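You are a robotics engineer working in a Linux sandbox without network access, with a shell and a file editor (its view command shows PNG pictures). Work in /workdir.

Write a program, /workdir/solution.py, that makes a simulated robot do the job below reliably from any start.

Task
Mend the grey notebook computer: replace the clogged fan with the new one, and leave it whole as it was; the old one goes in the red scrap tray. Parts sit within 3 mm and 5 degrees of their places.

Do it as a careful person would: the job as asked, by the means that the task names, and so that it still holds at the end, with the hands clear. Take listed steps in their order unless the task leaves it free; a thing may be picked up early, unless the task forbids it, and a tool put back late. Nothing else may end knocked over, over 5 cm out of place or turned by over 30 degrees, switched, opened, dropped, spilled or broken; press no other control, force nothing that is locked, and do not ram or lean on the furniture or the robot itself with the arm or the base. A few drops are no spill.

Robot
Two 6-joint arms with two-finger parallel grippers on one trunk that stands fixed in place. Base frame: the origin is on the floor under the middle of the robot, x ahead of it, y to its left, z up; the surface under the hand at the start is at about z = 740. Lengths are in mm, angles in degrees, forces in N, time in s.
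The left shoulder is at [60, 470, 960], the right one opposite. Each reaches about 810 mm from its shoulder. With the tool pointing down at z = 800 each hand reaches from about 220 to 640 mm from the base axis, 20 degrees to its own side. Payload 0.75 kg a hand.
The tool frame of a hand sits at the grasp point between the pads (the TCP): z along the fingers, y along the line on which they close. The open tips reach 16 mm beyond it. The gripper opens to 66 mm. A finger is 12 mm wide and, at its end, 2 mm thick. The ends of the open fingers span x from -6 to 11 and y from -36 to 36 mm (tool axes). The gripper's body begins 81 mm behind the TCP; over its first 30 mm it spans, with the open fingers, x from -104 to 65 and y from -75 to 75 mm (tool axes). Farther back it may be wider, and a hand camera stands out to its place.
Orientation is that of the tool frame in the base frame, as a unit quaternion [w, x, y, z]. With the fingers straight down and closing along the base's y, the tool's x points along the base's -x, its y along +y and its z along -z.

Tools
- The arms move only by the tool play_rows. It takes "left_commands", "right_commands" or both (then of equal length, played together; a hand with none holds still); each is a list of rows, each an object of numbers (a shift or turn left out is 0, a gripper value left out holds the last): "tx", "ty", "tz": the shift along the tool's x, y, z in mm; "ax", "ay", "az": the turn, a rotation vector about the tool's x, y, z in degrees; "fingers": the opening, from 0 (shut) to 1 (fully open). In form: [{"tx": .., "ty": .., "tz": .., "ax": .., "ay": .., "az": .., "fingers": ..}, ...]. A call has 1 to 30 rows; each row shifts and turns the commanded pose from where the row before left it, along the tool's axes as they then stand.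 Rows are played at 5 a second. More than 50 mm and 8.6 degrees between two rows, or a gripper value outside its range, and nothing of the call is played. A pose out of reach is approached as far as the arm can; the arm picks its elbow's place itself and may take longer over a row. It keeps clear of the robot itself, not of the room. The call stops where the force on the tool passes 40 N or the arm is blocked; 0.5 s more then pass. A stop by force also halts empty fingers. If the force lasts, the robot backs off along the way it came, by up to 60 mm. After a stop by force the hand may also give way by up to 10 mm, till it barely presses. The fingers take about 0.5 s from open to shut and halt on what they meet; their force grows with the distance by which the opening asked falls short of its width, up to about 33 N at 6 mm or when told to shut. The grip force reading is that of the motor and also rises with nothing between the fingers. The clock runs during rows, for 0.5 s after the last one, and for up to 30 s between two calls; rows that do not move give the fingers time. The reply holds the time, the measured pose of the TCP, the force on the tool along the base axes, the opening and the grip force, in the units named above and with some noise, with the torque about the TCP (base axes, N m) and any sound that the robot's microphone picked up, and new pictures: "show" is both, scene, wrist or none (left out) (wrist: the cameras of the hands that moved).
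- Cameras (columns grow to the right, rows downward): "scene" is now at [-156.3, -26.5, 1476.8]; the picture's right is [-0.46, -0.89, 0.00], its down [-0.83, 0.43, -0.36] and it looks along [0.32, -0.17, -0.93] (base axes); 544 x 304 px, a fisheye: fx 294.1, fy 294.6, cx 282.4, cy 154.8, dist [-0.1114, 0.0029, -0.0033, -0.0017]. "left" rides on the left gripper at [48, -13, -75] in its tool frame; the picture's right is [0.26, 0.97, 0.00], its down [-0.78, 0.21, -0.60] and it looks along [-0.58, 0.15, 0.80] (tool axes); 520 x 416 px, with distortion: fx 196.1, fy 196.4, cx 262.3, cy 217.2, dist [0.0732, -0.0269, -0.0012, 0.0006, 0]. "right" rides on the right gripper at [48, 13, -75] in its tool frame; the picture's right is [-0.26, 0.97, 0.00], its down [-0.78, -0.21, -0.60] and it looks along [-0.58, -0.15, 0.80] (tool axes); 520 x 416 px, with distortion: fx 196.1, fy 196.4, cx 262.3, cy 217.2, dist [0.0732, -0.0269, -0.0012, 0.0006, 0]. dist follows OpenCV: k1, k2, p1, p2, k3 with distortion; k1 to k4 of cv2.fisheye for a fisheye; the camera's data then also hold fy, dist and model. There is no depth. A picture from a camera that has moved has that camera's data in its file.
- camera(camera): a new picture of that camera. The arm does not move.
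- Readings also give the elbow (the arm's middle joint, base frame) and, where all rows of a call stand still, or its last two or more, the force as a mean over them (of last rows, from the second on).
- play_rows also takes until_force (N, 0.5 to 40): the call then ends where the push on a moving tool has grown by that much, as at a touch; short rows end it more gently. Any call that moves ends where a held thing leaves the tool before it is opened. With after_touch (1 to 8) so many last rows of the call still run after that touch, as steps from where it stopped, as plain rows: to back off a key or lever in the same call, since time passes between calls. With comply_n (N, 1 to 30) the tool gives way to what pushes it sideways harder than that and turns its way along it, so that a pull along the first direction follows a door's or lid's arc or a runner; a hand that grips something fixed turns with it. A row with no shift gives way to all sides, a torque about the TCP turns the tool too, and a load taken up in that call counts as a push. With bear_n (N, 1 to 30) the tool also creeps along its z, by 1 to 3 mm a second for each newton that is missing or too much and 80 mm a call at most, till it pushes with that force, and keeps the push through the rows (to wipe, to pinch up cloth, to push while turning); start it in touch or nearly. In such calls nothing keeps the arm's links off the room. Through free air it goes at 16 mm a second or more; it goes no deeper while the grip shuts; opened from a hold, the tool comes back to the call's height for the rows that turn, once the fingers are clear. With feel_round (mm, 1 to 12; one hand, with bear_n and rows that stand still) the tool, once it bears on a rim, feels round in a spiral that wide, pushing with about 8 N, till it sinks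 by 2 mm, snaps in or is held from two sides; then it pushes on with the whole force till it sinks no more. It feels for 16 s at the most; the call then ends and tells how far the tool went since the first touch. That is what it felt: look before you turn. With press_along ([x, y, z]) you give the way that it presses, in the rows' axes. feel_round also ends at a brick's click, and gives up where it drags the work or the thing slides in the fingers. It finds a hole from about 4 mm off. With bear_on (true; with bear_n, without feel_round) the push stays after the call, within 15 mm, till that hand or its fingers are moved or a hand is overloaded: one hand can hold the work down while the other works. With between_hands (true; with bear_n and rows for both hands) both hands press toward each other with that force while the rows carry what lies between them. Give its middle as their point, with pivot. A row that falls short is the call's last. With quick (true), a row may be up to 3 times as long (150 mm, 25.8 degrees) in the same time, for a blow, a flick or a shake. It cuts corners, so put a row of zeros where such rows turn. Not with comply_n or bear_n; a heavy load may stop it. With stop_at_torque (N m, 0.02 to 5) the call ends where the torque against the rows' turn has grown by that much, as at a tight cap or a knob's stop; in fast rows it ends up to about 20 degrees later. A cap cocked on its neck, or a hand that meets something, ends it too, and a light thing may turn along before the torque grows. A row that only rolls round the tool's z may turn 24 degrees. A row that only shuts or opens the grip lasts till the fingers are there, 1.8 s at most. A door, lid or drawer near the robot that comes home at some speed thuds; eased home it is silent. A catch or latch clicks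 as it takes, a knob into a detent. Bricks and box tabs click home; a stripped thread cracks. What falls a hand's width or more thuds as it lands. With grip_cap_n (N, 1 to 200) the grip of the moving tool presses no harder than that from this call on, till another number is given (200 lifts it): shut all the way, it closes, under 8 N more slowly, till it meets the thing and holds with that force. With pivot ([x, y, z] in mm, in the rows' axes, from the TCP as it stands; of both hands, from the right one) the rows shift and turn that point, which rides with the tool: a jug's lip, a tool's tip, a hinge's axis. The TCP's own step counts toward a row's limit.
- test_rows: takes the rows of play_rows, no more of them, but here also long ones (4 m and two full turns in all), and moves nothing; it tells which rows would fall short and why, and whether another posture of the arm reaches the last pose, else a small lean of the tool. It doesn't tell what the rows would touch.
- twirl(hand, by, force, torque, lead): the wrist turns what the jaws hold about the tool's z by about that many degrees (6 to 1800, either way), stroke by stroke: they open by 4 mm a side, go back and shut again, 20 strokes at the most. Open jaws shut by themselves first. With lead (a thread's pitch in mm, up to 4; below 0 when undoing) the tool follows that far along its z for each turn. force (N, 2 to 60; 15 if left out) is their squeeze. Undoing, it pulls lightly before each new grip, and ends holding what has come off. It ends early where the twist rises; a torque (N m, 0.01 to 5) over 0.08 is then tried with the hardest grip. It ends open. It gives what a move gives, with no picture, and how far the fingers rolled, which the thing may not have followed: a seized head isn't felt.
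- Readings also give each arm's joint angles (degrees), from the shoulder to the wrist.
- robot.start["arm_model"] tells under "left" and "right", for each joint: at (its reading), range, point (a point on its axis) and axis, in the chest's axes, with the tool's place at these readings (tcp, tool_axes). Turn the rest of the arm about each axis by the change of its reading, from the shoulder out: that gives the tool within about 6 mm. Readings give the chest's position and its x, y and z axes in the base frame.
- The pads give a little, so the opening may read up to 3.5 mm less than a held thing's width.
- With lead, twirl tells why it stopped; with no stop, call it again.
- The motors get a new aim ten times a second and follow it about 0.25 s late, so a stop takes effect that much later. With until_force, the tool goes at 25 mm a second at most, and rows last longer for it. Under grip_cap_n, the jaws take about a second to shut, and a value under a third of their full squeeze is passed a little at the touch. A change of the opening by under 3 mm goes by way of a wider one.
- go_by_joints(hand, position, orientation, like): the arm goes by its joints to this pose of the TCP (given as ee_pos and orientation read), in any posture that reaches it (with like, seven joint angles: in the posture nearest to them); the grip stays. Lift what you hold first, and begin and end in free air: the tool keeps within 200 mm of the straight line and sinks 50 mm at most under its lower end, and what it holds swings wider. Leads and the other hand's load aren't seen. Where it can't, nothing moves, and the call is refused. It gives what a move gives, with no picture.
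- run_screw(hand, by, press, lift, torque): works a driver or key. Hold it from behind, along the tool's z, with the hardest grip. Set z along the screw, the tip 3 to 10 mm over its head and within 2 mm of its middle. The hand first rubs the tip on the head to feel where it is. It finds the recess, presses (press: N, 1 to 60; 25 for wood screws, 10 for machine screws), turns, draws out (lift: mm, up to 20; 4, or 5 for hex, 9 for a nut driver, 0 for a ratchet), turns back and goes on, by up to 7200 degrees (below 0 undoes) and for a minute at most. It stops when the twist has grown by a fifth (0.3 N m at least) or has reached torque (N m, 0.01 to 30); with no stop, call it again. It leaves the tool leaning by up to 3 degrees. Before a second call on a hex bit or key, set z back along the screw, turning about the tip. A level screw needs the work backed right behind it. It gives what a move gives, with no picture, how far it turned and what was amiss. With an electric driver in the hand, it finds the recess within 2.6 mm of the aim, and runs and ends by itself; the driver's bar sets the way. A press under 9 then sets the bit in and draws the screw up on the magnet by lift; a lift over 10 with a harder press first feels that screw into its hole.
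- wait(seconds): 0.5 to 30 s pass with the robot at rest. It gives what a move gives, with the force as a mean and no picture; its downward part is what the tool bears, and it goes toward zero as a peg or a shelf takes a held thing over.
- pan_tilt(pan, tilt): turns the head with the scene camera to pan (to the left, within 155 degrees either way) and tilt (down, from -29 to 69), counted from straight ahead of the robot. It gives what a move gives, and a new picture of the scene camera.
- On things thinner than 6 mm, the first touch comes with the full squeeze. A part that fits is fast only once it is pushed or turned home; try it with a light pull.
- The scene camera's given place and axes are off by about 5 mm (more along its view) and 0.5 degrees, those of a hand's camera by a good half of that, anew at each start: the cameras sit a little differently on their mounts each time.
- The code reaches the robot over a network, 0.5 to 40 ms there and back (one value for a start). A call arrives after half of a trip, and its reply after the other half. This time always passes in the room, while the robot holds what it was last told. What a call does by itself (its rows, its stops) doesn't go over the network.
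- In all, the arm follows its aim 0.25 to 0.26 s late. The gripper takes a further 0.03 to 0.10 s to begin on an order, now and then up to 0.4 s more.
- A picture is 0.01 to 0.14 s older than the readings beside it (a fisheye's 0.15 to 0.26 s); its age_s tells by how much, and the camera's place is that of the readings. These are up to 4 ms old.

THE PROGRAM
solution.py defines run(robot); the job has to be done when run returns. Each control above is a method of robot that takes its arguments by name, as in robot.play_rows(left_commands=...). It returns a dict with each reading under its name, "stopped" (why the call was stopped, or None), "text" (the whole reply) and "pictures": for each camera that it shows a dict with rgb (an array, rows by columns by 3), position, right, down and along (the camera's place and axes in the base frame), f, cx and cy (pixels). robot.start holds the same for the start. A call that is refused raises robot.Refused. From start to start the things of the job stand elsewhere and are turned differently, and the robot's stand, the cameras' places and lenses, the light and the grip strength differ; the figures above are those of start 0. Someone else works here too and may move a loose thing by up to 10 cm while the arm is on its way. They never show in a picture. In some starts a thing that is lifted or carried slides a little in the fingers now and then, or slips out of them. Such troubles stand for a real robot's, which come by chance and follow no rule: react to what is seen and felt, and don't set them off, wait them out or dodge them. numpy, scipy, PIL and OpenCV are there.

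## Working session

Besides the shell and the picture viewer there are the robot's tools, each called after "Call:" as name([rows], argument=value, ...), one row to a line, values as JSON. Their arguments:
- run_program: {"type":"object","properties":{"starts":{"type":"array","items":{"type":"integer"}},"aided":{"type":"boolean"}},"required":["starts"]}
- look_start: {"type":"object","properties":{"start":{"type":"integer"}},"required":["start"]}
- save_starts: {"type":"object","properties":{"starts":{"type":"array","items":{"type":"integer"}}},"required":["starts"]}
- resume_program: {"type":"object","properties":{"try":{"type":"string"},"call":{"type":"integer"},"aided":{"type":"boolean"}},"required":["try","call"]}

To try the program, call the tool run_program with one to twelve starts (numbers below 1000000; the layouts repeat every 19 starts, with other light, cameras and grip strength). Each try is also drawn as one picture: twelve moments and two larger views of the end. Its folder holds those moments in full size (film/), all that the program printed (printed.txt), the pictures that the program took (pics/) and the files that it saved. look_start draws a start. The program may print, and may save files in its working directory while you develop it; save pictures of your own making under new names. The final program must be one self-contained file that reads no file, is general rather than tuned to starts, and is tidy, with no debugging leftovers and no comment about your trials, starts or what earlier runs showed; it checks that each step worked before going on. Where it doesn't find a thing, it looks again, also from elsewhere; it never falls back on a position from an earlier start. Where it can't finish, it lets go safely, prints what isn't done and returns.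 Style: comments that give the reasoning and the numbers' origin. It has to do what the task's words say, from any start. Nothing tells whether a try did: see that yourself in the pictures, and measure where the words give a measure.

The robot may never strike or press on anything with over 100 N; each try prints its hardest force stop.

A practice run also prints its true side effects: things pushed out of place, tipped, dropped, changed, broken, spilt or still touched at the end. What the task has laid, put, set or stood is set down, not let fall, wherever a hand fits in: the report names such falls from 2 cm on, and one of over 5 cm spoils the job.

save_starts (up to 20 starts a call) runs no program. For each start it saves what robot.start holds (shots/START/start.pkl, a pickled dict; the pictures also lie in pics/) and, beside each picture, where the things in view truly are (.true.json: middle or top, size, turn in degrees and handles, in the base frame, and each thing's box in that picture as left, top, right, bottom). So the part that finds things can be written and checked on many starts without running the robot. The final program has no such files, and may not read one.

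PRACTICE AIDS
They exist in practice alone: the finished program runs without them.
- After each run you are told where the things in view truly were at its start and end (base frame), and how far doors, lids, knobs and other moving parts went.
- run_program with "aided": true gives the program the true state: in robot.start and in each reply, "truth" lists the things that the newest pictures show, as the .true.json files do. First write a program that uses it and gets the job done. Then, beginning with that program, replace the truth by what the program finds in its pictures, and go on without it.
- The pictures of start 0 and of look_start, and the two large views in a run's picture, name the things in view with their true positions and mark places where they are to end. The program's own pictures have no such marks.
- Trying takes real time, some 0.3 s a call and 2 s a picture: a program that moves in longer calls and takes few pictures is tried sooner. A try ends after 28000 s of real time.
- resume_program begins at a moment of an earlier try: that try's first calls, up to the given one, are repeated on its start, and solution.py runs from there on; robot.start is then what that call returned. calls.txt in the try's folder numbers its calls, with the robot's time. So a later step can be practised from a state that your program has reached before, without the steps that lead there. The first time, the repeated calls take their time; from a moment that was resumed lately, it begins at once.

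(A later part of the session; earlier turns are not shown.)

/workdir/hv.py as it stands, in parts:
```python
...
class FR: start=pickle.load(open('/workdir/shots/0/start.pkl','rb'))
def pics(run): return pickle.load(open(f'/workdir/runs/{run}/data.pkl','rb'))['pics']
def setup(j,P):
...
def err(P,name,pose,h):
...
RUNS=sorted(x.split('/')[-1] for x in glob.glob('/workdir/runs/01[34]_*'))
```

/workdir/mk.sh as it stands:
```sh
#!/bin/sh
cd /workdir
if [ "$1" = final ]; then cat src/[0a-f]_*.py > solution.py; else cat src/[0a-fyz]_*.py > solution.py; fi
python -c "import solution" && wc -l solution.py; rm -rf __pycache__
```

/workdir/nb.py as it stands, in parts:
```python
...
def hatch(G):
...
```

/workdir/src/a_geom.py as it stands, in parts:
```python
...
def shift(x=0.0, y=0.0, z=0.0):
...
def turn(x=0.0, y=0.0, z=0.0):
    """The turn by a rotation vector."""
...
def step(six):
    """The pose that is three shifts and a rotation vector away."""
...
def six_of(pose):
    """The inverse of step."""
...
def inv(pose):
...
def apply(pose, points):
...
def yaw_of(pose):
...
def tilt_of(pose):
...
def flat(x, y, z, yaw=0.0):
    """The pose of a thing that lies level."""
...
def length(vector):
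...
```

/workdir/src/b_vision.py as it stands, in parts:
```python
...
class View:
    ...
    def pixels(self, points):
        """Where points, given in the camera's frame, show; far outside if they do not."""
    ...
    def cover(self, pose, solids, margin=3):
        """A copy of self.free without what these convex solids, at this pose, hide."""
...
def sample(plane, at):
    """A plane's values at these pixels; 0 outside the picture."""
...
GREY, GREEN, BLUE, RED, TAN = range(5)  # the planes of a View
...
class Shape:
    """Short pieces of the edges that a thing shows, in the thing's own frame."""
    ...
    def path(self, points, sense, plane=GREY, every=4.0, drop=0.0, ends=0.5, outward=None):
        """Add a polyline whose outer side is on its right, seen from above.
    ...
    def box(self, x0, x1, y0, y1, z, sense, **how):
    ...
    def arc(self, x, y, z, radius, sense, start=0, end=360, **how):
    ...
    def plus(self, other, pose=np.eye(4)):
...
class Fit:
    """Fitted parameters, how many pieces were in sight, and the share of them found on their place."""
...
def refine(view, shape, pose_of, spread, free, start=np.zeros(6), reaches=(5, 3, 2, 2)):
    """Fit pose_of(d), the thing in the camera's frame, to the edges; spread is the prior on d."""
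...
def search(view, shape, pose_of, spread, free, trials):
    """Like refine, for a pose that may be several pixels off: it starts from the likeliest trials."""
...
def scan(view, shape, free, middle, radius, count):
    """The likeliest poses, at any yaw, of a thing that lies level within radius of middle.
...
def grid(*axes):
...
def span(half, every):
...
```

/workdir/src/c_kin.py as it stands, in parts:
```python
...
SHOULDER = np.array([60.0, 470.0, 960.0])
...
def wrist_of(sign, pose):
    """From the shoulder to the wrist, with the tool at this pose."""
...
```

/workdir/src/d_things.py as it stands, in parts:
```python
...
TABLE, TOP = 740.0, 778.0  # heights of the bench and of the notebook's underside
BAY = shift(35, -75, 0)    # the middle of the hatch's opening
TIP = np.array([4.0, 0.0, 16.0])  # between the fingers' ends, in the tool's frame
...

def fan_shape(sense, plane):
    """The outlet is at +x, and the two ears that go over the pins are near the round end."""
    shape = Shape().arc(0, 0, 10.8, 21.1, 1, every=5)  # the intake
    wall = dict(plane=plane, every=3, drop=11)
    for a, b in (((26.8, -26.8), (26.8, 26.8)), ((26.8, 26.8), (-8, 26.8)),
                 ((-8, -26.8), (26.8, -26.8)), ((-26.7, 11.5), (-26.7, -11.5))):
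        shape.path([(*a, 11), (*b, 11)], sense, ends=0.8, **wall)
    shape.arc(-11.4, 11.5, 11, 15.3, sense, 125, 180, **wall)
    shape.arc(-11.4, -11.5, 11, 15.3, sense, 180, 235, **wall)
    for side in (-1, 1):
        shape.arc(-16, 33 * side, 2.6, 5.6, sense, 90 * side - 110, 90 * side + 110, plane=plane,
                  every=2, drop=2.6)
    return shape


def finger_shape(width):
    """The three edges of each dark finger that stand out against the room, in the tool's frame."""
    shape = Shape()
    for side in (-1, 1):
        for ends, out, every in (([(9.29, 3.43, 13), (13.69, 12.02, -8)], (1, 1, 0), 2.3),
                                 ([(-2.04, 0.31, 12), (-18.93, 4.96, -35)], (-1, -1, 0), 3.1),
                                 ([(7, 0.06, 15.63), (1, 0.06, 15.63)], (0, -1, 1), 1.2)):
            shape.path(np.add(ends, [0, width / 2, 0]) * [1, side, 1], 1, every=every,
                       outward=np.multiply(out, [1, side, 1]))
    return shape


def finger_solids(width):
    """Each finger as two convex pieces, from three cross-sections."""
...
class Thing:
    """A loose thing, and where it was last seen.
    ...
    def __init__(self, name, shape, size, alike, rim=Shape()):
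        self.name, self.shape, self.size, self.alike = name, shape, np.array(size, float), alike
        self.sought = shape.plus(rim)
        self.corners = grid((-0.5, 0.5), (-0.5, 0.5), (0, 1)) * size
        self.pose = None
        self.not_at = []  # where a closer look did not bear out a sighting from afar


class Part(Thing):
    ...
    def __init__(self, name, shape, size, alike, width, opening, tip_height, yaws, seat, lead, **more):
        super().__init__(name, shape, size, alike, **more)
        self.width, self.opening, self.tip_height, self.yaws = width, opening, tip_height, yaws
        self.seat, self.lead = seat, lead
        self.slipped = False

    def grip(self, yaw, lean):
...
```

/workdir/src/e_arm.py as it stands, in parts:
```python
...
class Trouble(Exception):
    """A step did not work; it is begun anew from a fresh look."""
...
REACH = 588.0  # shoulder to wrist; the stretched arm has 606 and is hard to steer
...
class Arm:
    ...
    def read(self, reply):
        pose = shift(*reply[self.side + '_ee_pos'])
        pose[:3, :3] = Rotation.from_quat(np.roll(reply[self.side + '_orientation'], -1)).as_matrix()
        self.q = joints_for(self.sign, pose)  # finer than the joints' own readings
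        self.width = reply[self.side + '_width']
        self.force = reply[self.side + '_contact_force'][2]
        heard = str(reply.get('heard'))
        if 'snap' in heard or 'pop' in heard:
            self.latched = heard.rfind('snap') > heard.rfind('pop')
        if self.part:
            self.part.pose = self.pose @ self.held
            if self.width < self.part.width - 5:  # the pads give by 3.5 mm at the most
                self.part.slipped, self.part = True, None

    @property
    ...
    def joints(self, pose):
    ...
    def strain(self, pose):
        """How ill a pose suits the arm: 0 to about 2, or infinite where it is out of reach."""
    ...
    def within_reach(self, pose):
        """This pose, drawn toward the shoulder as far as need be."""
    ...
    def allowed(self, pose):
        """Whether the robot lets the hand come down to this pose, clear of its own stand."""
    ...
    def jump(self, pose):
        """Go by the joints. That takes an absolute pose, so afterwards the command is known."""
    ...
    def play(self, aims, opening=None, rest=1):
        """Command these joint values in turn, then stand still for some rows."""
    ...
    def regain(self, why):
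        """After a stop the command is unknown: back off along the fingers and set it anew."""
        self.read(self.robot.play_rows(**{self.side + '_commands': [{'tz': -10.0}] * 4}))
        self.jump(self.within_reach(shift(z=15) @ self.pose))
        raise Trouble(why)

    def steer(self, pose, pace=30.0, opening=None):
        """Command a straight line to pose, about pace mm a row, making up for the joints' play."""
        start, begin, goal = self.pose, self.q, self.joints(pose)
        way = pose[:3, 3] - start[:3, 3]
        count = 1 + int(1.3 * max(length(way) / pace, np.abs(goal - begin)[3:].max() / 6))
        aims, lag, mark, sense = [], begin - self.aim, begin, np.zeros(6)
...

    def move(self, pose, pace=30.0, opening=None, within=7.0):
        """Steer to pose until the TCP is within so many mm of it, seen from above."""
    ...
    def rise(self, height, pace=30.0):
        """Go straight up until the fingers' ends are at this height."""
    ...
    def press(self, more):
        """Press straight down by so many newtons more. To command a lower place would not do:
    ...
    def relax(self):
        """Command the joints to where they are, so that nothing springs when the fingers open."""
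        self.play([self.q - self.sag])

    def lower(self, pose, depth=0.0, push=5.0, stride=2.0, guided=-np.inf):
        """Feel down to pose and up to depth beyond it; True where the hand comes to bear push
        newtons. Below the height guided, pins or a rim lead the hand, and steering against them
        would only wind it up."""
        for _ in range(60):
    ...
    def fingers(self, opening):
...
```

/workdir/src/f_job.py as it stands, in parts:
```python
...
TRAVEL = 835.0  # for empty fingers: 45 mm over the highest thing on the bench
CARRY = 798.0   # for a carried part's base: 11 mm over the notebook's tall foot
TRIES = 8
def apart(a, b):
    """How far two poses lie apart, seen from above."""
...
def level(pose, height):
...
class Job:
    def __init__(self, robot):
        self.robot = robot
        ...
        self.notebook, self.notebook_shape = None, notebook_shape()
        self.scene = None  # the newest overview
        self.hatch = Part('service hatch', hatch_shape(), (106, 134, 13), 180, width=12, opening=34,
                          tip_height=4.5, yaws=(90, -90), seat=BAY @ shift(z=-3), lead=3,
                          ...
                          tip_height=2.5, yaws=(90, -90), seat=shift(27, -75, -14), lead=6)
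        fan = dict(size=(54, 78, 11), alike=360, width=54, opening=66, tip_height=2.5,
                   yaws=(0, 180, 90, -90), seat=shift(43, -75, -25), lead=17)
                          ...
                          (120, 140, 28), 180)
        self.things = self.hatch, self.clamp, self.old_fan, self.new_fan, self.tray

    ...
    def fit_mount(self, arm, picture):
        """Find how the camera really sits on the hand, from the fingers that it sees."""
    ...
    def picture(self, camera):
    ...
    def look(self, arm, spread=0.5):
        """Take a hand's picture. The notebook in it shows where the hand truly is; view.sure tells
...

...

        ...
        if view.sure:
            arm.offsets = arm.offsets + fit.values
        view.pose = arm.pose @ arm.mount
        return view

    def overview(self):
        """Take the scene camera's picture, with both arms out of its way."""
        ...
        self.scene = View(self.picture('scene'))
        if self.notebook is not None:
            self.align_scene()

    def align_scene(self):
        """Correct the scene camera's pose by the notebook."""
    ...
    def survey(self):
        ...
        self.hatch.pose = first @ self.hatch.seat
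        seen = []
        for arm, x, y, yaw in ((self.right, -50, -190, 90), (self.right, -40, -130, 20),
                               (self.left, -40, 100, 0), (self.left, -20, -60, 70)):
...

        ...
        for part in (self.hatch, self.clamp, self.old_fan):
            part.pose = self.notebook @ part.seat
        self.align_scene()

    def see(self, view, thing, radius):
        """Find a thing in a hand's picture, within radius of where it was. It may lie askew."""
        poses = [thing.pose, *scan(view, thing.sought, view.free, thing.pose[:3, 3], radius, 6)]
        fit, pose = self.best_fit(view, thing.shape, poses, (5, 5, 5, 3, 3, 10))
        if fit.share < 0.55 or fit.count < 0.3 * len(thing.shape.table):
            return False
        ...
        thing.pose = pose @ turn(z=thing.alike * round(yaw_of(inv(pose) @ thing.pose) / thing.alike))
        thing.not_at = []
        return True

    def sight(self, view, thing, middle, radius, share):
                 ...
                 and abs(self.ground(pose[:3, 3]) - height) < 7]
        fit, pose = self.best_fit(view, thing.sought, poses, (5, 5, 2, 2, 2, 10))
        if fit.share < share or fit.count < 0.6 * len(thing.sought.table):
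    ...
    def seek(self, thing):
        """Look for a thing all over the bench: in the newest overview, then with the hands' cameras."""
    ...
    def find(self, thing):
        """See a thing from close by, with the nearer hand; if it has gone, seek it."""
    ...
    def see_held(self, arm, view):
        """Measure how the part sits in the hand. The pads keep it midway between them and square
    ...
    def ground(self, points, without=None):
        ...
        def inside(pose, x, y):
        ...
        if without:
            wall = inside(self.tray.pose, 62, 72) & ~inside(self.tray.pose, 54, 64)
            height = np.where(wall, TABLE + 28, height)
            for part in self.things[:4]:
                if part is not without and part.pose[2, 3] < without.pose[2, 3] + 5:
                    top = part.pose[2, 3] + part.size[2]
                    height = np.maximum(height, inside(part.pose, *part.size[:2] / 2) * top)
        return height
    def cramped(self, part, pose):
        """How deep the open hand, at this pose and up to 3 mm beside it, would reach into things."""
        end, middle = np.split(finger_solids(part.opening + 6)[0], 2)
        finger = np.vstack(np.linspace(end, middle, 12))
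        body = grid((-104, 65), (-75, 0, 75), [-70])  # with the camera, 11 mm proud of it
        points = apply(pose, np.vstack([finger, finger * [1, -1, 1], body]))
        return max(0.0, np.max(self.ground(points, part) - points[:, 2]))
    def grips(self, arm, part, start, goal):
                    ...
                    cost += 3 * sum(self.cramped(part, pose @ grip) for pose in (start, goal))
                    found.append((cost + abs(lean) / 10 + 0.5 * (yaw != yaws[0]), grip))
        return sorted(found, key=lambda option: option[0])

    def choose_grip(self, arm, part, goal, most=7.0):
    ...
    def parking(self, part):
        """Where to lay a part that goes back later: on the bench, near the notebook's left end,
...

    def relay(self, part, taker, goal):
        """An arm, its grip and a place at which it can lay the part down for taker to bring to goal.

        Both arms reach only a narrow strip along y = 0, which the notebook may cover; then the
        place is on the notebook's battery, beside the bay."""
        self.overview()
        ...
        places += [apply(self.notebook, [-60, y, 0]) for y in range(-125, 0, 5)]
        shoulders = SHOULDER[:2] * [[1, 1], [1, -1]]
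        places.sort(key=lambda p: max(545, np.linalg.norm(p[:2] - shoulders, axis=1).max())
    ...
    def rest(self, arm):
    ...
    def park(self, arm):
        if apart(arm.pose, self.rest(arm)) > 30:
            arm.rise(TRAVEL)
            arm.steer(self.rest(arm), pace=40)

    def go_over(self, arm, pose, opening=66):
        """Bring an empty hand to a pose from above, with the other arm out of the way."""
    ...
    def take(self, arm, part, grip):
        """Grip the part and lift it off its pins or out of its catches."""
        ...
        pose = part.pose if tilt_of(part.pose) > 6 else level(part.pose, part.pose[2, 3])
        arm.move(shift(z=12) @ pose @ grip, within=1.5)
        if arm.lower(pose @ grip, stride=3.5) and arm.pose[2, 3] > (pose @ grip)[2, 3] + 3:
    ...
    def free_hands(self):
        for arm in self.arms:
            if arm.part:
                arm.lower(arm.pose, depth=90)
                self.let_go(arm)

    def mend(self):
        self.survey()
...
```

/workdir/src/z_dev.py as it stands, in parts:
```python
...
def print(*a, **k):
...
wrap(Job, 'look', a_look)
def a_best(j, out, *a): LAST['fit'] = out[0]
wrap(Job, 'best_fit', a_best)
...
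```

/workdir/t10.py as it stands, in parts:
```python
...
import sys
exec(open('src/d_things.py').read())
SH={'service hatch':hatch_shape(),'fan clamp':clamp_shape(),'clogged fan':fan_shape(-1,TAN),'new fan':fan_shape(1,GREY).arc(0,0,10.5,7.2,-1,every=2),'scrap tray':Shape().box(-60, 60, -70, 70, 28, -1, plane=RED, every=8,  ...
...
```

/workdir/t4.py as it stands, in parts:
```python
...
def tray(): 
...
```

```bash
cd /workdir; python - <<'E'
def sub(s,a,b):
    assert s.count(a)==1,(s.count(a),a)
    return s.replace(a,b)
# ---------------- things
s=open('src/d_things.py').read()
a=s.index('def fan_shape'); b=s.index('def finger_shape')
s=s[:a]+'''def fan_shapes(sense, plane):
    """The round end with the two ears that go over the pins, and the square outlet end at +x."""
    wall = dict(sense=sense, plane=plane, every=3, drop=11)
    ears = Shape().path([(-26.7, 11.5, 11), (-26.7, -11.5, 11)], ends=0.8, **wall)
    ears.arc(-11.4, 11.5, 11, 15.3, start=125, end=180, **wall)
    ears.arc(-11.4, -11.5, 11, 15.3, start=180, end=235, **wall)
    for side in (-1, 1):
        ears.arc(-16, 33 * side, 2.6, 5.6, sense, 90 * side - 110, 90 * side + 110, plane=plane,
                 every=2, drop=2.6)
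    outlet = Shape()
    corners = (-8, -26.8, 11), (26.8, -26.8, 11), (26.8, 26.8, 11), (-8, 26.8, 11)
    for side in zip(corners, corners[1:]):
        outlet.path(side, ends=0.8, **wall)
    return ears, outlet


'''+s[b:]
s=sub(s,'''        self.not_at = []  # where a closer look did not bear out a sighting from afar
''','''        self.lost = False  # whether it has to be found anew
        self.not_at = []   # where a closer look did not bear out a sighting from afar

    def looks_right(self, view, pose):
        """Whether what fits the shape at this pose is this thing, and not one of the same shape."""
        return True
''')
s=sub(s,'''        self.slipped = False
''','''        self.bad_grips = []  # the grips that have failed on it where it now lies
''')
s+='''

class Fan(Part):
    """The clogged fan is dusty all over; the new one is nearly black, with a white hub."""

    def __init__(self, name, dusty):
        self.dusty = dusty
        ears, outlet = fan_shapes(-1, TAN) if dusty else fan_shapes(1, GREY)
        shape = ears.arc(0, 0, 10.8, 21.1, 1, every=5 if dusty else 3)  # with the intake
        if dusty:
            shape, rim = shape.plus(outlet), Shape()
        else:  # its outlet end is lost against the bay's black wall
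            shape, rim = shape.arc(0, 0, 10.5, 7.2, -1, every=1.5), outlet
        super().__init__(name, shape, (54, 78, 11), 360, width=54, opening=66, tip_height=2.5,
                         yaws=(0, 180, 90, -90), seat=shift(43, -75, -25), lead=17, rim=rim)

    def looks_right(self, view, pose):
        rings = (Shape().arc(0, 0, 11, radius, 1, every=2).table[:, :3] for radius in (24, 3))
        housing, hub = (np.median(sample(view.grey, view.pixels(apply(inv(view.pose) @ pose, ring))))
                        for ring in rings)
        return (housing > 0.62 * hub) == self.dusty  # midway: about 1 with dust and 0.3 without
'''
open('src/d_things.py','w').write(s)

# ---------------- arm
s=open('src/e_arm.py').read()
s=sub(s,"                self.part.slipped, self.part = True, None\n","                self.part = None\n")
s=sub(s,'''        """After a stop the command is unknown: back off along the fingers and set it anew."""
        self.read(self.robot.play_rows(**{self.side + '_commands': [{'tz': -10.0}] * 4}))
        self.jump(self.within_reach(shift(z=15) @ self.pose))
''','''        """After a stop the command is unknown: go straight up into free air, and set it anew."""
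        for _ in range(8):
            if apply(self.pose, TIP)[2] < TOP + 25:
                row = dict(zip(('tx', 'ty', 'tz'), map(float, 7 * self.pose[2, :3])))
                self.read(self.robot.play_rows(**{self.side + '_commands': [row] * 3}))
        self.aim = self.q - self.sag
        self.jump(self.within_reach(shift(z=10) @ self.pose))
''')
s=sub(s,'''        start, begin, goal = self.pose, self.q, self.joints(pose)
''','''        if length(wrist_of(self.sign, pose)) > REACH + 10:
            raise Trouble(f'the {self.side} arm does not reach so far')
        start, begin, goal = self.pose, self.q, self.joints(pose)
''')
s=sub(s,'''        """Command the joints to where they are, so that nothing springs when the fingers open."""
        self.play([self.q - self.sag])
''','''        """Command the joints to where they are, so that nothing springs when the fingers open.
        A catch lets go at the slightest pull, so on a latched part a light push is kept."""
        if not self.latched:
            self.play([self.q - self.sag])
        elif self.force > 13:
            self.press(10 - self.force)
''')
open('src/e_arm.py','w').write(s)

# ---------------- job
s=open('src/f_job.py').read()
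a=s.index("        fan = dict(size=(54, 78, 11)"); b=s.index("        self.things =")
s=s[:a]+'''        self.old_fan, self.new_fan = Fan('clogged fan', dusty=True), Fan('new fan', dusty=False)
        self.tray = Thing('scrap tray', Shape().box(-61, 61, -71, 71, 28, -1, plane=RED, every=5, drop=28),
                          (122, 142, 28), 180)
        self.parts = self.hatch, self.clamp, self.old_fan, self.new_fan
        self.things = *self.parts, self.tray
'''+s[s.index("\n",b)+1:]
s=sub(s,'''        self.scene = None  # the newest overview
''','''        self.notebook_lost = False
        self.scene, self.scene_error = None, np.eye(4)  # the newest overview, and how its camera is off
''')
s=sub(s,'''            arm.offsets = arm.offsets + fit.values
        view.pose''','''            arm.offsets = arm.offsets + fit.values
        elif fit.count >= 80 and fit.share < 0.45:
            self.notebook_lost = True
            raise Trouble('the notebook is not where it was')
        view.pose''')
a=s.index("        if self.notebook is not None:\n            self.align_scene()"); b=s.index("        seen = []\n")
s=s[:a]+'''        self.scene.pose = self.scene.pose @ self.scene_error

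    def best_fit(self, view, shape, poses, spread, looks_right=lambda view, pose: True):
        """The best fit that starts from one of these poses, and the pose that it ends at."""
        best = Fit(None, 0, 0.0), None
        for pose in poses:
            fit = refine(view, shape, lambda d: inv(view.pose) @ pose @ step(d), spread, view.free,
                         reaches=(6, 4, 3, 2, 2))
            if fit.merit > best[0].merit and looks_right(view, pose @ step(fit.values)):
                best = fit, pose @ step(fit.values)
        return best

    def find_notebook(self):
        """Find the notebook in the overview; what lies in or on it has gone with it."""
        shape = self.notebook_shape
        if self.notebook is None or apart(self.hatch.pose, self.notebook @ BAY) < 5:
            shape = shape.plus(self.hatch.shape, self.hatch.seat)
        for pan in (0, 25, -25):
            self.robot.pan_tilt(pan=pan, tilt=52)
            self.robot.wait(seconds=2)  # for the head to come to rest
            self.overview()
            poses = scan(self.scene, shape, self.scene.free, (400, 50 + 8 * pan, TOP), 300, 3)
            fit, pose = self.best_fit(self.scene, shape, poses, (5, 5, 0.01, 0.01, 0.01, 5))
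            if fit.share > 0.4:  # no more is asked, since this camera does not resolve the slots
                break
        else:
            raise Trouble('the notebook is not in sight')
        for part in self.parts:
            if part.pose is not None and TABLE + 8 < part.pose[2, 3] < TOP + 8:
                part.pose = level(pose, TOP) @ inv(self.notebook) @ part.pose
        self.notebook, self.notebook_lost = level(pose, TOP), False

    def survey(self):
        """Find the things, and how far the cameras and each arm's joints are off their readings."""
        for arm in self.arms:
            known = self.fit_mount(arm, self.robot.start['pictures'][arm.side])
            if arm.aim is None:
                arm.jump(self.rest(arm))
            for yaw in (0, 40, -40):
                if not known:
                    self.go_over(arm, self.rest(arm) @ turn(z=yaw))
                    known = self.fit_mount(arm, self.picture(arm.side))
        self.find_notebook()
        first = self.notebook
        self.hatch.pose = first @ self.hatch.seat
'''+s[b:]
s=sub(s,'''            part.pose = self.notebook @ part.seat
        self.align_scene()
''','''            part.pose = self.notebook @ part.seat
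        view = self.scene
        fit = search(view, self.notebook_shape, lambda d: inv(view.pose @ step(d)) @ self.notebook,
                     (6, 6, 9, 0.6, 0.6, 0.6), view.free, grid(span(16, 4), span(16, 4), *[[0]] * 4))
        view.pose, self.scene_error = view.pose @ step(fit.values), self.scene_error @ step(fit.values)
        self.seek(self.new_fan)
        self.seek(self.tray)
''')
s=sub(s,"poses, (5, 5, 5, 3, 3, 10))","poses, (5, 5, 5, 3, 3, 10), thing.looks_right)")
s=sub(s,"poses, (5, 5, 2, 2, 2, 10))","poses, (5, 5, 2, 2, 2, 10), thing.looks_right)")
s=sub(s,"        thing.not_at = []\n","        thing.lost, thing.not_at = False, []\n")
s=sub(s,'''            wall = inside(self.tray.pose, 62, 72) & ~inside(self.tray.pose, 54, 64)
            height = np.where(wall, TABLE + 28, height)
            for part in self.things[:4]:
''','''            wall = inside(self.tray.pose, 62, 72) & ~inside(self.tray.pose, 54, 64)
            height = np.where(wall, TABLE + 28, height)
            for x, y, half in ((27, -42, (3, 3)), (27, -108, (3, 3)), (80, -75, (7, 62))):  # pins, heat sink
                height = np.maximum(height, inside(self.notebook @ shift(x, y), *half) * (TOP - 8))
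            for part in self.parts:
''')
s=sub(s,'''        end, middle = np.split(finger_solids(part.opening + 6)[0], 2)
        finger = np.vstack(np.linspace(end, middle, 12))
''','''        end, middle = np.split(finger_solids(part.opening + 6)[0], 2)
        edges = np.linspace(end, middle, 12)
        finger = np.linspace(edges[:, :2], edges[:, 2:], 6).reshape(-1, 3)
''')
s=sub(s,'''                    found.append((cost + abs(lean) / 10 + 0.5 * (yaw != yaws[0]), grip))
''','''                    cost += sum(abs(grip[:3, 1] @ bad[:3, 1]) > 0.7 for bad in part.bad_grips)
                    found.append((cost + abs(lean) / 10 + 0.5 * (yaw != yaws[0]), grip))
''')
s=sub(s,'''    def relay(self, part, taker, goal):''','''    def places(self, part):
        """Where a part can lie for a moment: on the bench, or on the battery beside the bay."""
        self.overview()
        points, room = self.room(part)
        # The open fingers reach 51 mm from the middle at the height of the notebook's edge.
        return [*points[(room > max(58, length(part.size) / 2)) & (points[:, 0] >= 265)],
                *apply(self.notebook, grid([-60], np.arange(-125, 0, 5), [0]))]

    def relay(self, part, taker, goal):''')
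a=s.index('''        """An arm, its grip and a place at which'''); b=s.index("        shoulders = SHOULDER")
s=s[:a]+'''        """An arm, its grip and a place at which it can lay the part down for taker to bring to goal.
        Both arms reach only a narrow strip along y = 0, which the notebook may cover."""
        places = self.places(part)
'''+s[b:]
s=sub(s,'''        if apart(arm.pose, self.rest(arm)) > 30:
            arm.rise(TRAVEL)
''','''        if arm.part:
            self.carry(arm, flat(*self.rest(arm)[:3, 3], yaw_of(arm.part.pose)))
        elif apart(arm.pose, self.rest(arm)) > 30:
            arm.rise(TRAVEL)
''')
a=s.index("        arm.move(shift(z=12) @ pose @ grip, within=1.5)"); 
s=s[:a]+'''        part.bad_grips.append(grip)  # until it has held
        arm.move(shift(z=12) @ pose @ grip, within=1.5)
        if arm.lower(pose @ grip, stride=3.5) and arm.pose[2, 3] > (pose @ grip)[2, 3] + 3:
            raise Trouble(f'the fingers met something over the {part.name}')
        high = arm.pose[2, 3] - (pose @ grip)[2, 3]
        arm.fingers(0)
        if abs(arm.width + 1 - part.width) > 3:  # the pads give by about 1 mm
            arm.fingers(part.opening)
            raise Trouble(f'the grip on the {part.name} failed')
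        arm.part, arm.held, arm.latched, part.bad_grips = part, inv(shift(z=high) @ grip), False, []
        arm.rise(apply(arm.pose, TIP)[2] + part.lead + 6, pace=5)

    def carry(self, arm, goal, height=CARRY):
        """Carry the held part low over the bench until it is above goal."""
        if arm.part.pose[2, 3] < CARRY - 4:
            arm.move(arm.within_reach(level(arm.part.pose, CARRY) @ inv(arm.held)))
        arm.steer(level(goal, height) @ inv(arm.held))

    def let_go(self, arm):
        part, arm.part = arm.part, None
        arm.relax()
        arm.fingers(part.opening)
        arm.rise(apply(arm.pose, TIP)[2] + part.size[2] + 12, pace=8)

    def set_down(self, arm, goal):
        """Feel the held part down onto a level place, let go, and see that it lies there."""
        part = arm.part
        arm.move(shift(z=12) @ goal @ inv(arm.held))
        arm.lower(goal @ inv(arm.held), depth=15)
        if part.pose[2, 3] > goal[2, 3] + 8:  # twice the arm's error, and less than any part is high
            raise Trouble(f'something lies where the {part.name} is to go')
        self.let_go(arm)
        if not self.see(self.look(arm), part, 20) or apart(part.pose, goal) > 20 or tilt_of(part.pose) > 8:
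            raise Trouble(f'the {part.name} does not lie where it was put')

    def lay(self, arm, goal):
        self.carry(arm, goal)
        self.see_held(arm, self.look(arm))
        self.set_down(arm, goal)

    def lay_aside(self, arm):
        """Free the hand at the nearest level place."""
        part, was = arm.part, arm.part.pose
        for place in sorted(self.places(part), key=lambda place: length(place[:2] - was[:2, 3]))[::4]:
            goal = flat(*place, yaw_of(was))
            if arm.strain(goal @ inv(arm.held)) < 1 and arm.allowed(goal @ inv(arm.held)):
                return self.lay(arm, goal)
        raise Trouble(f'there is no room for the {part.name}')

    def lay_in_tray(self, arm):
        self.carry(arm, self.tray_floor(), TABLE + 46)  # 18 mm over its rim
        view = self.look(arm)
        self.see_held(arm, view)
        view.free = view.cover(inv(arm.mount) @ arm.held, [arm.part.corners])
        if not self.see(view, self.tray, 130):
            self.tray.lost = True
            raise Trouble('the tray is not where it was')
        self.carry(arm, self.tray_floor(), TABLE + 46)
        self.set_down(arm, self.tray_floor())

    def tray_floor(self):
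        return flat(*self.tray.pose[:2, 3], TABLE + 4, yaw_of(self.notebook))

    def seat(self, arm):
        """Lower the held part into its place in the notebook, and press a catch home."""
        part = arm.part
        goal = self.notebook @ part.seat
        catch = part is not self.new_fan
        self.carry(arm, goal)
        self.see_held(arm, self.look(arm))
        # Pins and rim leave 1 mm of play all round, so further tries are spaced by about that.
        for x, y in ((0, 0), (0, 0), (1.2, 0), (-1.2, 0), (0, 1.2), (0, -1.2)):
            arm.move(shift(z=part.lead + 9) @ goal @ inv(arm.held))
            seen = self.see_held(arm, self.look(arm))
            end = shift(x, y) @ goal @ inv(arm.held)
            if not seen or self.cramped(part, end) > 2:
                raise Trouble(f'the {part.name} has slid too far in the fingers')
            arm.move(shift(z=part.lead + 5) @ end, within=0.7)
            arm.lower(end, depth=6, push=7, stride=1.5, guided=part.lead - 1)
            for _ in range(8):  # the catches take at 4 to 19 N
                if catch and not arm.latched and arm.force < 24 and part.pose[2, 3] < goal[2, 3] + 2.5:
                    arm.press(4)
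            if arm.latched if catch else part.pose[2, 3] < goal[2, 3] + 2.5:
                break
            arm.relax()
        else:
            raise Trouble(f'the {part.name} does not go into its place')
        self.let_go(arm)
        seen = self.see(self.look(arm), part, 12)
        miss = six_of(inv(goal) @ part.pose)
        if not seen or length(miss[:2]) > 2.5 or abs(miss[2]) > 3 or abs(miss[5]) > 4 or catch > arm.latched:
            raise Trouble(f'the {part.name} does not sit fast in its place')

    # -------------------------------------------------------------- the steps

    def fetch(self, part, arm, goal):
        """Have this arm take the part so that it can bring it to goal. Where it cannot, one of
        the arms first moves the part to a place where it can."""
        grip = self.choose_grip(arm, part, goal)
        if grip is None:
            helper, grip, place = self.relay(part, arm, goal)
            self.take(helper, part, grip)
            self.lay(helper, place)
            return self.fetch(part, arm, goal)
        self.take(arm, part, grip)

    def take_off(self, part):
        place = self.parking(part)
        self.fetch(part, self.left, place)
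        self.lay(self.left, place)

    def scrap(self, part):
        x, y, z = np.abs(six_of(inv(self.tray.pose) @ part.pose)[:3])
        if x < 35 and y < 45 and z < 20 and self.choose_grip(self.right, part, self.tray_floor()) is None:
            return  # it lies in the tray already, too near a wall for the fingers
        self.fetch(part, self.right, self.tray_floor())
        self.lay_in_tray(self.right)

    def put_in(self, part):
        self.fetch(part, self.left, self.notebook @ part.seat)
        self.seat(self.left)

    def recover(self):
        """After a trouble: empty the hands, and find again whatever is no longer where it was."""
        if self.notebook_lost:
            self.find_notebook()
        for arm in self.arms:
            if arm.part:
                self.lay_aside(arm)
        for thing in self.things:
            if thing.lost:
                self.find(thing)

    def attempt(self, action, *parts):
        for _ in range(TRIES):
            try:
                self.recover()
                action(*parts)
                return True
            except (Trouble, self.robot.Refused) as trouble:
                print('Again:', trouble)
                for part in parts:
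                    part.lost = True
        return False

    def withdraw(self):
        """Set down whatever is still held, right where the hand is, and take the hands away."""
        for arm in self.arms:
            if arm.part:
                arm.lower(arm.pose, depth=90)
                self.let_go(arm)
            self.park(arm)


def run(robot):
    job = Job(robot)
    steps = [('find the things', job.survey),
             ('take off the hatch', job.take_off, job.hatch),
             ('take off the fan clamp', job.take_off, job.clamp),
             ('put the clogged fan in the tray', job.scrap, job.old_fan),
             ('fit the new fan', job.put_in, job.new_fan),
             ('refit the fan clamp', job.put_in, job.clamp),
             ('refit the hatch', job.put_in, job.hatch)]
    while steps and job.attempt(*steps[0][1:]):
        del steps[0]
    for _ in range(3):
        try:
            job.withdraw()
            break
        except (Trouble, robot.Refused) as trouble:
            print('Again:', trouble)
    print('Not done: ' + '; '.join(step[0] for step in steps) if steps else 'Done.')
'''
open('src/f_job.py','w').write(s)
E
./mk.sh
cat > t13.py <<'E'
from hv import *
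import sys
j=Job(FR); L={}
bf=Job.best_fit
def b(self,*a,**k):
    o=bf(self,*a,**k); L['f']=o[0]; return o
Job.best_fit=b
def ratio(v,pose):
    rings = (Shape().arc(0, 0, 11, radius, 1, every=2).table[:, :3] for radius in (24, 3))
    h,u=(np.median(sample(v.grey, v.pixels(apply(inv(v.pose) @ pose, ring)))) for ring in rings); return h/u
R={}
for run in RUNS[int(sys.argv[1])::2]:
    for i,P in enumerate(pics(run)):
        if 'fan' not in P.get('seen',[''])[0] or 'clamp' in P['seen'][0] or P['part']: continue
        arm,v=setup(j,P); th={t.name:t for t in j.things}[P['seen'][0]]
        ok=j.see(v,th,20); e,true=err(P,th.name,th.pose,11)
        where='bay' if np.hypot(true[0]-43,true[1]+75)<10 else 'out'
        if ok: R.setdefault((th.name,where),[]).append(np.r_[e[:5],L['f'].share,ratio(v,th.pose)])
        if not ok or abs(e[3])>2 or abs(e[2])>3 or e[4]>4 or L['f'].share<.7 or np.abs(e[:2]).max()>8: print(run,i,th.name,where,ok,P['seen'][2],e,'%.2f'%L['f'].share)
for k,r in R.items():
    r=np.array(r); print(k,len(r),'mean',np.array2string(r.mean(0),precision=2),'min',np.array2string(r.min(0),precision=2),'max',np.array2string(r.max(0),precision=2))
E
(OMP_NUM_THREADS=1 python t13.py 0 > /tmp/a0 &  OMP_NUM_THREADS=1 python t13.py 1 > /tmp/a1; wait); cat /tmp/a0 /tmp/a1
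```

```text
1340 solution.py
013_start0 12 clogged fan bay True True [0.1 0.1 3.2 0.  1.3 0. ] 0.92
013_start0 19 clogged fan out True True [ 1.9  0.4  3.5 -0.2  0.8  0. ] 0.97
014_start11 15 clogged fan out False True [-1.   0.4  0.4 -0.   0.1  0. ] 0.24
014_start16 15 clogged fan out False True [ 1.2  1.7 -0.7 -0.1  0.3  0. ] 0.24
014_start5 21 new fan out False False [-2.2 61.7  1.3  0.2  0.8  0. ] 0.00
014_start5 22 new fan out False False [-4.3 81.7  1.3  1.2  0.   0. ] 0.00
014_start5 23 new fan out False True [-4.3 81.7  1.3  1.2  0.   0. ] 0.00
014_start5 24 new fan out True True [ 0.8 -1.6  3.1  0.5  0.7  0. ] 1.00
('clogged fan', 'bay') 16 mean [0.14 0.04 1.81 0.07 0.64 0.93 0.81] min [ 0.03 -0.16  1.12 -0.1   0.05  0.84  0.69] max [0.23 0.16 3.22 0.14 1.3  0.97 1.  ]
('clogged fan', 'out') 27 mean [ 0.01 -0.06  1.15 -0.    0.89  0.98  0.8 ] min [-3.69 -1.42 -0.74 -0.32  0.4   0.94  0.64] max [5.56 1.5  3.47 0.48 1.68 1.   1.  ]
('new fan', 'out') 38 mean [0.32 0.14 1.01 0.07 0.91 0.95 0.22] min [-1.14 -1.56 -1.4  -0.81  0.2   0.89  0.18] max [3.61 2.54 3.14 0.89 1.77 1.   0.25]
('new fan', 'bay') 8 mean [0.38 0.44 0.8  0.22 1.41 0.93 0.21] min [-0.12 -0.26  0.36 -0.38  0.96  0.9   0.18] max [0.95 1.48 0.96 0.63 1.77 0.95 0.25]
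013_start2 15 clogged fan out False True [-1.   1.4  1.1 -0.1  0.1  0. ] 0.21
014_start12 30 new fan out True True [0.3 0.2 0.3 0.7 8.  9. ] 0.82
014_start12 31 new fan out True True [0.1 0.4 0.5 1.2 9.1 9. ] 0.82
014_start12 32 new fan out True True [0.1 0.6 0.6 1.  9.7 9. ] 0.83
014_start15 13 clogged fan bay False True [0.2 0.1 1.9 0.1 0.5 0. ] 0.28
014_start15 17 clogged fan out False True [ 0.2 -0.1  0.4 -0.2  1.4  0. ] 0.25
014_start15 24 new fan out True True [ -3.5 -12.3  -0.4   1.2   1.1   1. ] 0.88
014_start15 25 new fan out False False [-12.5 -46.3   0.7  -1.1   1.9   0. ] 0.00
014_start15 26 new fan out False True [-12.7 -46.4   0.7  -1.1   0.    0. ] 0.00
014_start15 35 new fan bay True True [  0.   -0.2   1.4 -89.4   0.5   0. ] 0.82
014_start15 39 new fan bay True True [ 0.6 -0.3  0.7 79.1  2.7  0. ] 0.81
014_start18 17 clogged fan out False False [-43.1  44.3   1.7  12.9   1.1   0. ] 0.22
014_start18 18 clogged fan out False True [-43.2  44.2   1.7  12.9   0.    0. ] 0.19
014_start18 22 clogged fan out True True [-2.5 -1.6  3.3 -0.4  1.   0. ] 0.98
014_start4 15 clogged fan out False True [ 0.3  0.5  1.  -0.   0.1  0. ] 0.24
014_start4 17 clogged fan out False False [-47.6  80.   -0.2  11.4   0.7   0. ] 0.09
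014_start4 18 clogged fan out False False [-47.7  80.   -0.2  11.4   0.    0. ] 0.06
014_start4 19 clogged fan out False True [-47.7  80.   -0.2  11.4   0.    0. ] 0.02
014_start4 20 clogged fan out False True [58.5 60.6 -0.3 43.6  0.6  0. ] 0.24
014_start4 21 clogged fan out False True [57.  60.3  1.7 43.6  0.8  0. ] 0.20
014_start4 23 clogged fan out False True [  97.1 -108.8    4.6   11.6    0.2    0. ] 0.42
014_start4 24 new fan out False False [-40.  172.2  -3.7  31.6   0.6   0. ] 0.00
014_start4 25 new fan out False True [-39.9 172.2  -3.7  31.6   0.    0. ] 0.00
014_start4 26 new fan out False False [-97.5 111.9  -1.  -15.2   5.4   0. ] 0.00
014_start4 27 new fan out False False [-97.1 112.3  -1.  -15.2   0.    0. ] 0.00
014_start4 28 new fan out False True [-97.1 112.3  -1.  -15.2   0.    0. ] 0.00
014_start4 29 new fan out False False [-100.1  111.1   -1.6  -10.7    0.7    0. ] 0.00
014_start4 30 new fan out False False [-100.2  111.1   -1.6  -10.7    0.     0. ] 0.00
014_start4 31 new fan out False True [-100.2  111.1   -1.6  -10.7    0.     0. ] 0.00
014_start4 32 new fan out False False [-99.9 111.5  -1.2 -12.7   1.3   0. ] 0.00
014_start4 33 new fan out False False [-99.9 111.6  -1.2 -12.7   0.    0. ] 0.00
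014_start4 34 new fan out False True [-99.9 111.6  -1.2 -12.7   0.    0. ] 0.00
('clogged fan', 'bay') 13 mean [0.18 0.05 2.18 0.09 0.61 0.89 0.77] min [ 0.   -0.02  1.62 -0.06  0.11  0.83  0.67] max [0.72 0.16 2.92 0.23 0.88 0.94 0.87]
('clogged fan', 'out') 24 mean [-1.   -0.19  1.11 -0.06  0.9   0.95  0.79] min [-4.13 -3.05 -1.24 -0.6   0.21  0.83  0.69] max [0.25 2.28 3.28 0.66 1.45 1.   0.96]
('new fan', 'out') 54 mean [0.12 0.13 0.85 0.53 1.17 0.93 0.21] min [ -3.45 -12.25  -1.06  -0.49   0.06   0.82   0.14] max [1.5  2.01 2.12 1.39 9.66 0.99 0.27]
('new fan', 'bay') 21 mean [ 0.45  0.18  0.98 -0.13  0.91  0.91  0.18] min [  0.02  -0.31   0.53 -89.36   0.23   0.81   0.14] max [ 0.96  0.76  1.44 79.05  2.68  0.96  0.22]
```

```bash
cd /workdir; python - <<'E'
def sub(s,a,b):
    assert s.count(a)==1,(s.count(a),a)
    return s.replace(a,b)
s=open('src/d_things.py').read()
s=sub(s,"(housing > 0.62 * hub) == self.dusty  # midway: about 1 with dust and 0.3 without","(housing > 0.42 * hub) == self.dusty  # it is about 0.8 with dust and 0.2 without")
open('src/d_things.py','w').write(s)
s=open('src/f_job.py').read()
s=sub(s,'''        fit, pose = self.best_fit(view, thing.shape, poses, (5, 5, 5, 3, 3, 10), thing.looks_right)
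''','''        spread = 5, 5, 5, 3, 3, 10
        fit, pose = self.best_fit(view, thing.shape, poses, spread, thing.looks_right)
        if thing.alike == 360 and fit.merit:  # a fan is nearly square, and its ears may be hidden
            poses = [pose @ turn(z=yaw) for yaw in (0, 90, 180, 270)]
            fit, pose = self.best_fit(view, thing.shape, poses, spread, thing.looks_right)
''')
open('src/f_job.py','w').write(s)
E
sed -i 's/if not ok or abs(e\[3\])>2 or abs(e\[2\])>3 or/if (not ok and np.abs(e[:2]).max()<20) or ok and (abs(e[3])>2 or abs(e[2])>4 or/; s/np.abs(e\[:2\]).max()>8: print/np.abs(e[:2]).max()>8): print/' t13.py
(OMP_NUM_THREADS=1 python t13.py 0 > /tmp/a0 &  OMP_NUM_THREADS=1 python t13.py 1 > /tmp/a1; wait); cat /tmp/a0 /tmp/a1; sed -i "s/^wrap(Job, 'survey'.*/wrap(Job, 'survey', lambda j, o: say('survey', six_of(j.notebook), j.left.offsets, j.right.offsets, six_of(j.scene_error)))/; s/def a_best(j, out, \*a)/def a_best(j, out, *a, **k)/" src/z_dev.py; ./mk.sh
```

```text
('clogged fan', 'bay') 16 mean [0.14 0.04 1.82 0.07 0.69 0.93 0.81] min [ 0.03 -0.16  1.13 -0.11  0.05  0.84  0.69] max [0.22 0.16 3.25 0.15 1.49 0.97 1.  ]
('clogged fan', 'out') 29 mean [ 0.01  0.02  1.03 -0.02  0.93  0.98  0.78] min [-3.69 -1.41 -0.93 -0.34  0.43  0.94  0.6 ] max [5.56 1.51 3.48 0.49 1.85 1.   1.  ]
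('new fan', 'out') 38 mean [0.32 0.14 1.01 0.08 0.99 0.95 0.22] min [-1.14 -1.56 -1.44 -0.81  0.24  0.88  0.18] max [3.61 2.55 3.13 0.89 1.88 1.   0.25]
('new fan', 'bay') 8 mean [0.37 0.44 0.81 0.22 1.5  0.93 0.21] min [-0.12 -0.26  0.36 -0.38  1.04  0.9   0.18] max [0.94 1.48 0.97 0.63 1.88 0.95 0.25]
014_start12 30 new fan out True True [0.1 0.2 0.6 0.9 9.2 9. ] 0.82
014_start12 31 new fan out True True [0.1 0.4 0.4 1.2 9.4 9. ] 0.82
014_start12 32 new fan out True True [0.1 0.6 0.6 1.  9.7 9. ] 0.83
014_start15 24 new fan out True True [ -3.5 -12.3  -0.4   1.2   1.4   1. ] 0.88
014_start15 39 new fan bay True True [ 0.6 -0.4  0.4 80.   3.3  0. ] 0.77
('clogged fan', 'bay') 14 mean [0.18 0.06 2.17 0.08 0.72 0.9  0.75] min [-0.   -0.02  1.61 -0.07  0.1   0.83  0.53] max [0.73 0.16 3.02 0.24 1.06 0.94 0.87]
('clogged fan', 'out') 27 mean [-0.9  -0.15  1.02 -0.07  0.98  0.95  0.77] min [-4.13 -3.05 -1.24 -0.62  0.2   0.83  0.51] max [0.79 2.28 3.29 0.67 1.62 1.   0.96]
('new fan', 'out') 54 mean [0.11 0.13 0.85 0.54 1.26 0.93 0.21] min [ -3.46 -12.26  -1.08  -0.49   0.04   0.82   0.14] max [1.51 2.02 2.14 1.35 9.67 1.   0.27]
('new fan', 'bay') 21 mean [0.47 0.17 0.93 4.18 0.99 0.91 0.18] min [ 0.12 -0.39  0.42 -0.26  0.31  0.77  0.14] max [ 0.97  0.75  1.15 80.05  3.31  0.96  0.22]
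1344 solution.py
```

```bash
cd /workdir; python - <<'E'
def sub(s,a,b):
    assert s.count(a)==1,(s.count(a),a)
    return s.replace(a,b)
s=open('src/d_things.py').read()
s=sub(s,"0.42 * hub","0.38 * hub")
open('src/d_things.py','w').write(s)
s=open('src/f_job.py').read()
s=sub(s,'''        if thing.alike == 360 and fit.merit:  # a fan is nearly square, and its ears may be hidden
            poses = [pose @ turn(z=yaw) for yaw in (0, 90, 180, 270)]
''','''        if thing.alike == 360 and 0 < fit.share < 0.87:  # a fan's hub and intake fit at any turn
            poses = [pose @ turn(z=yaw) for yaw in range(0, 360, 10)]
''')
open('src/f_job.py','w').write(s)
E
./mk.sh
```

```text
1344 solution.py
```

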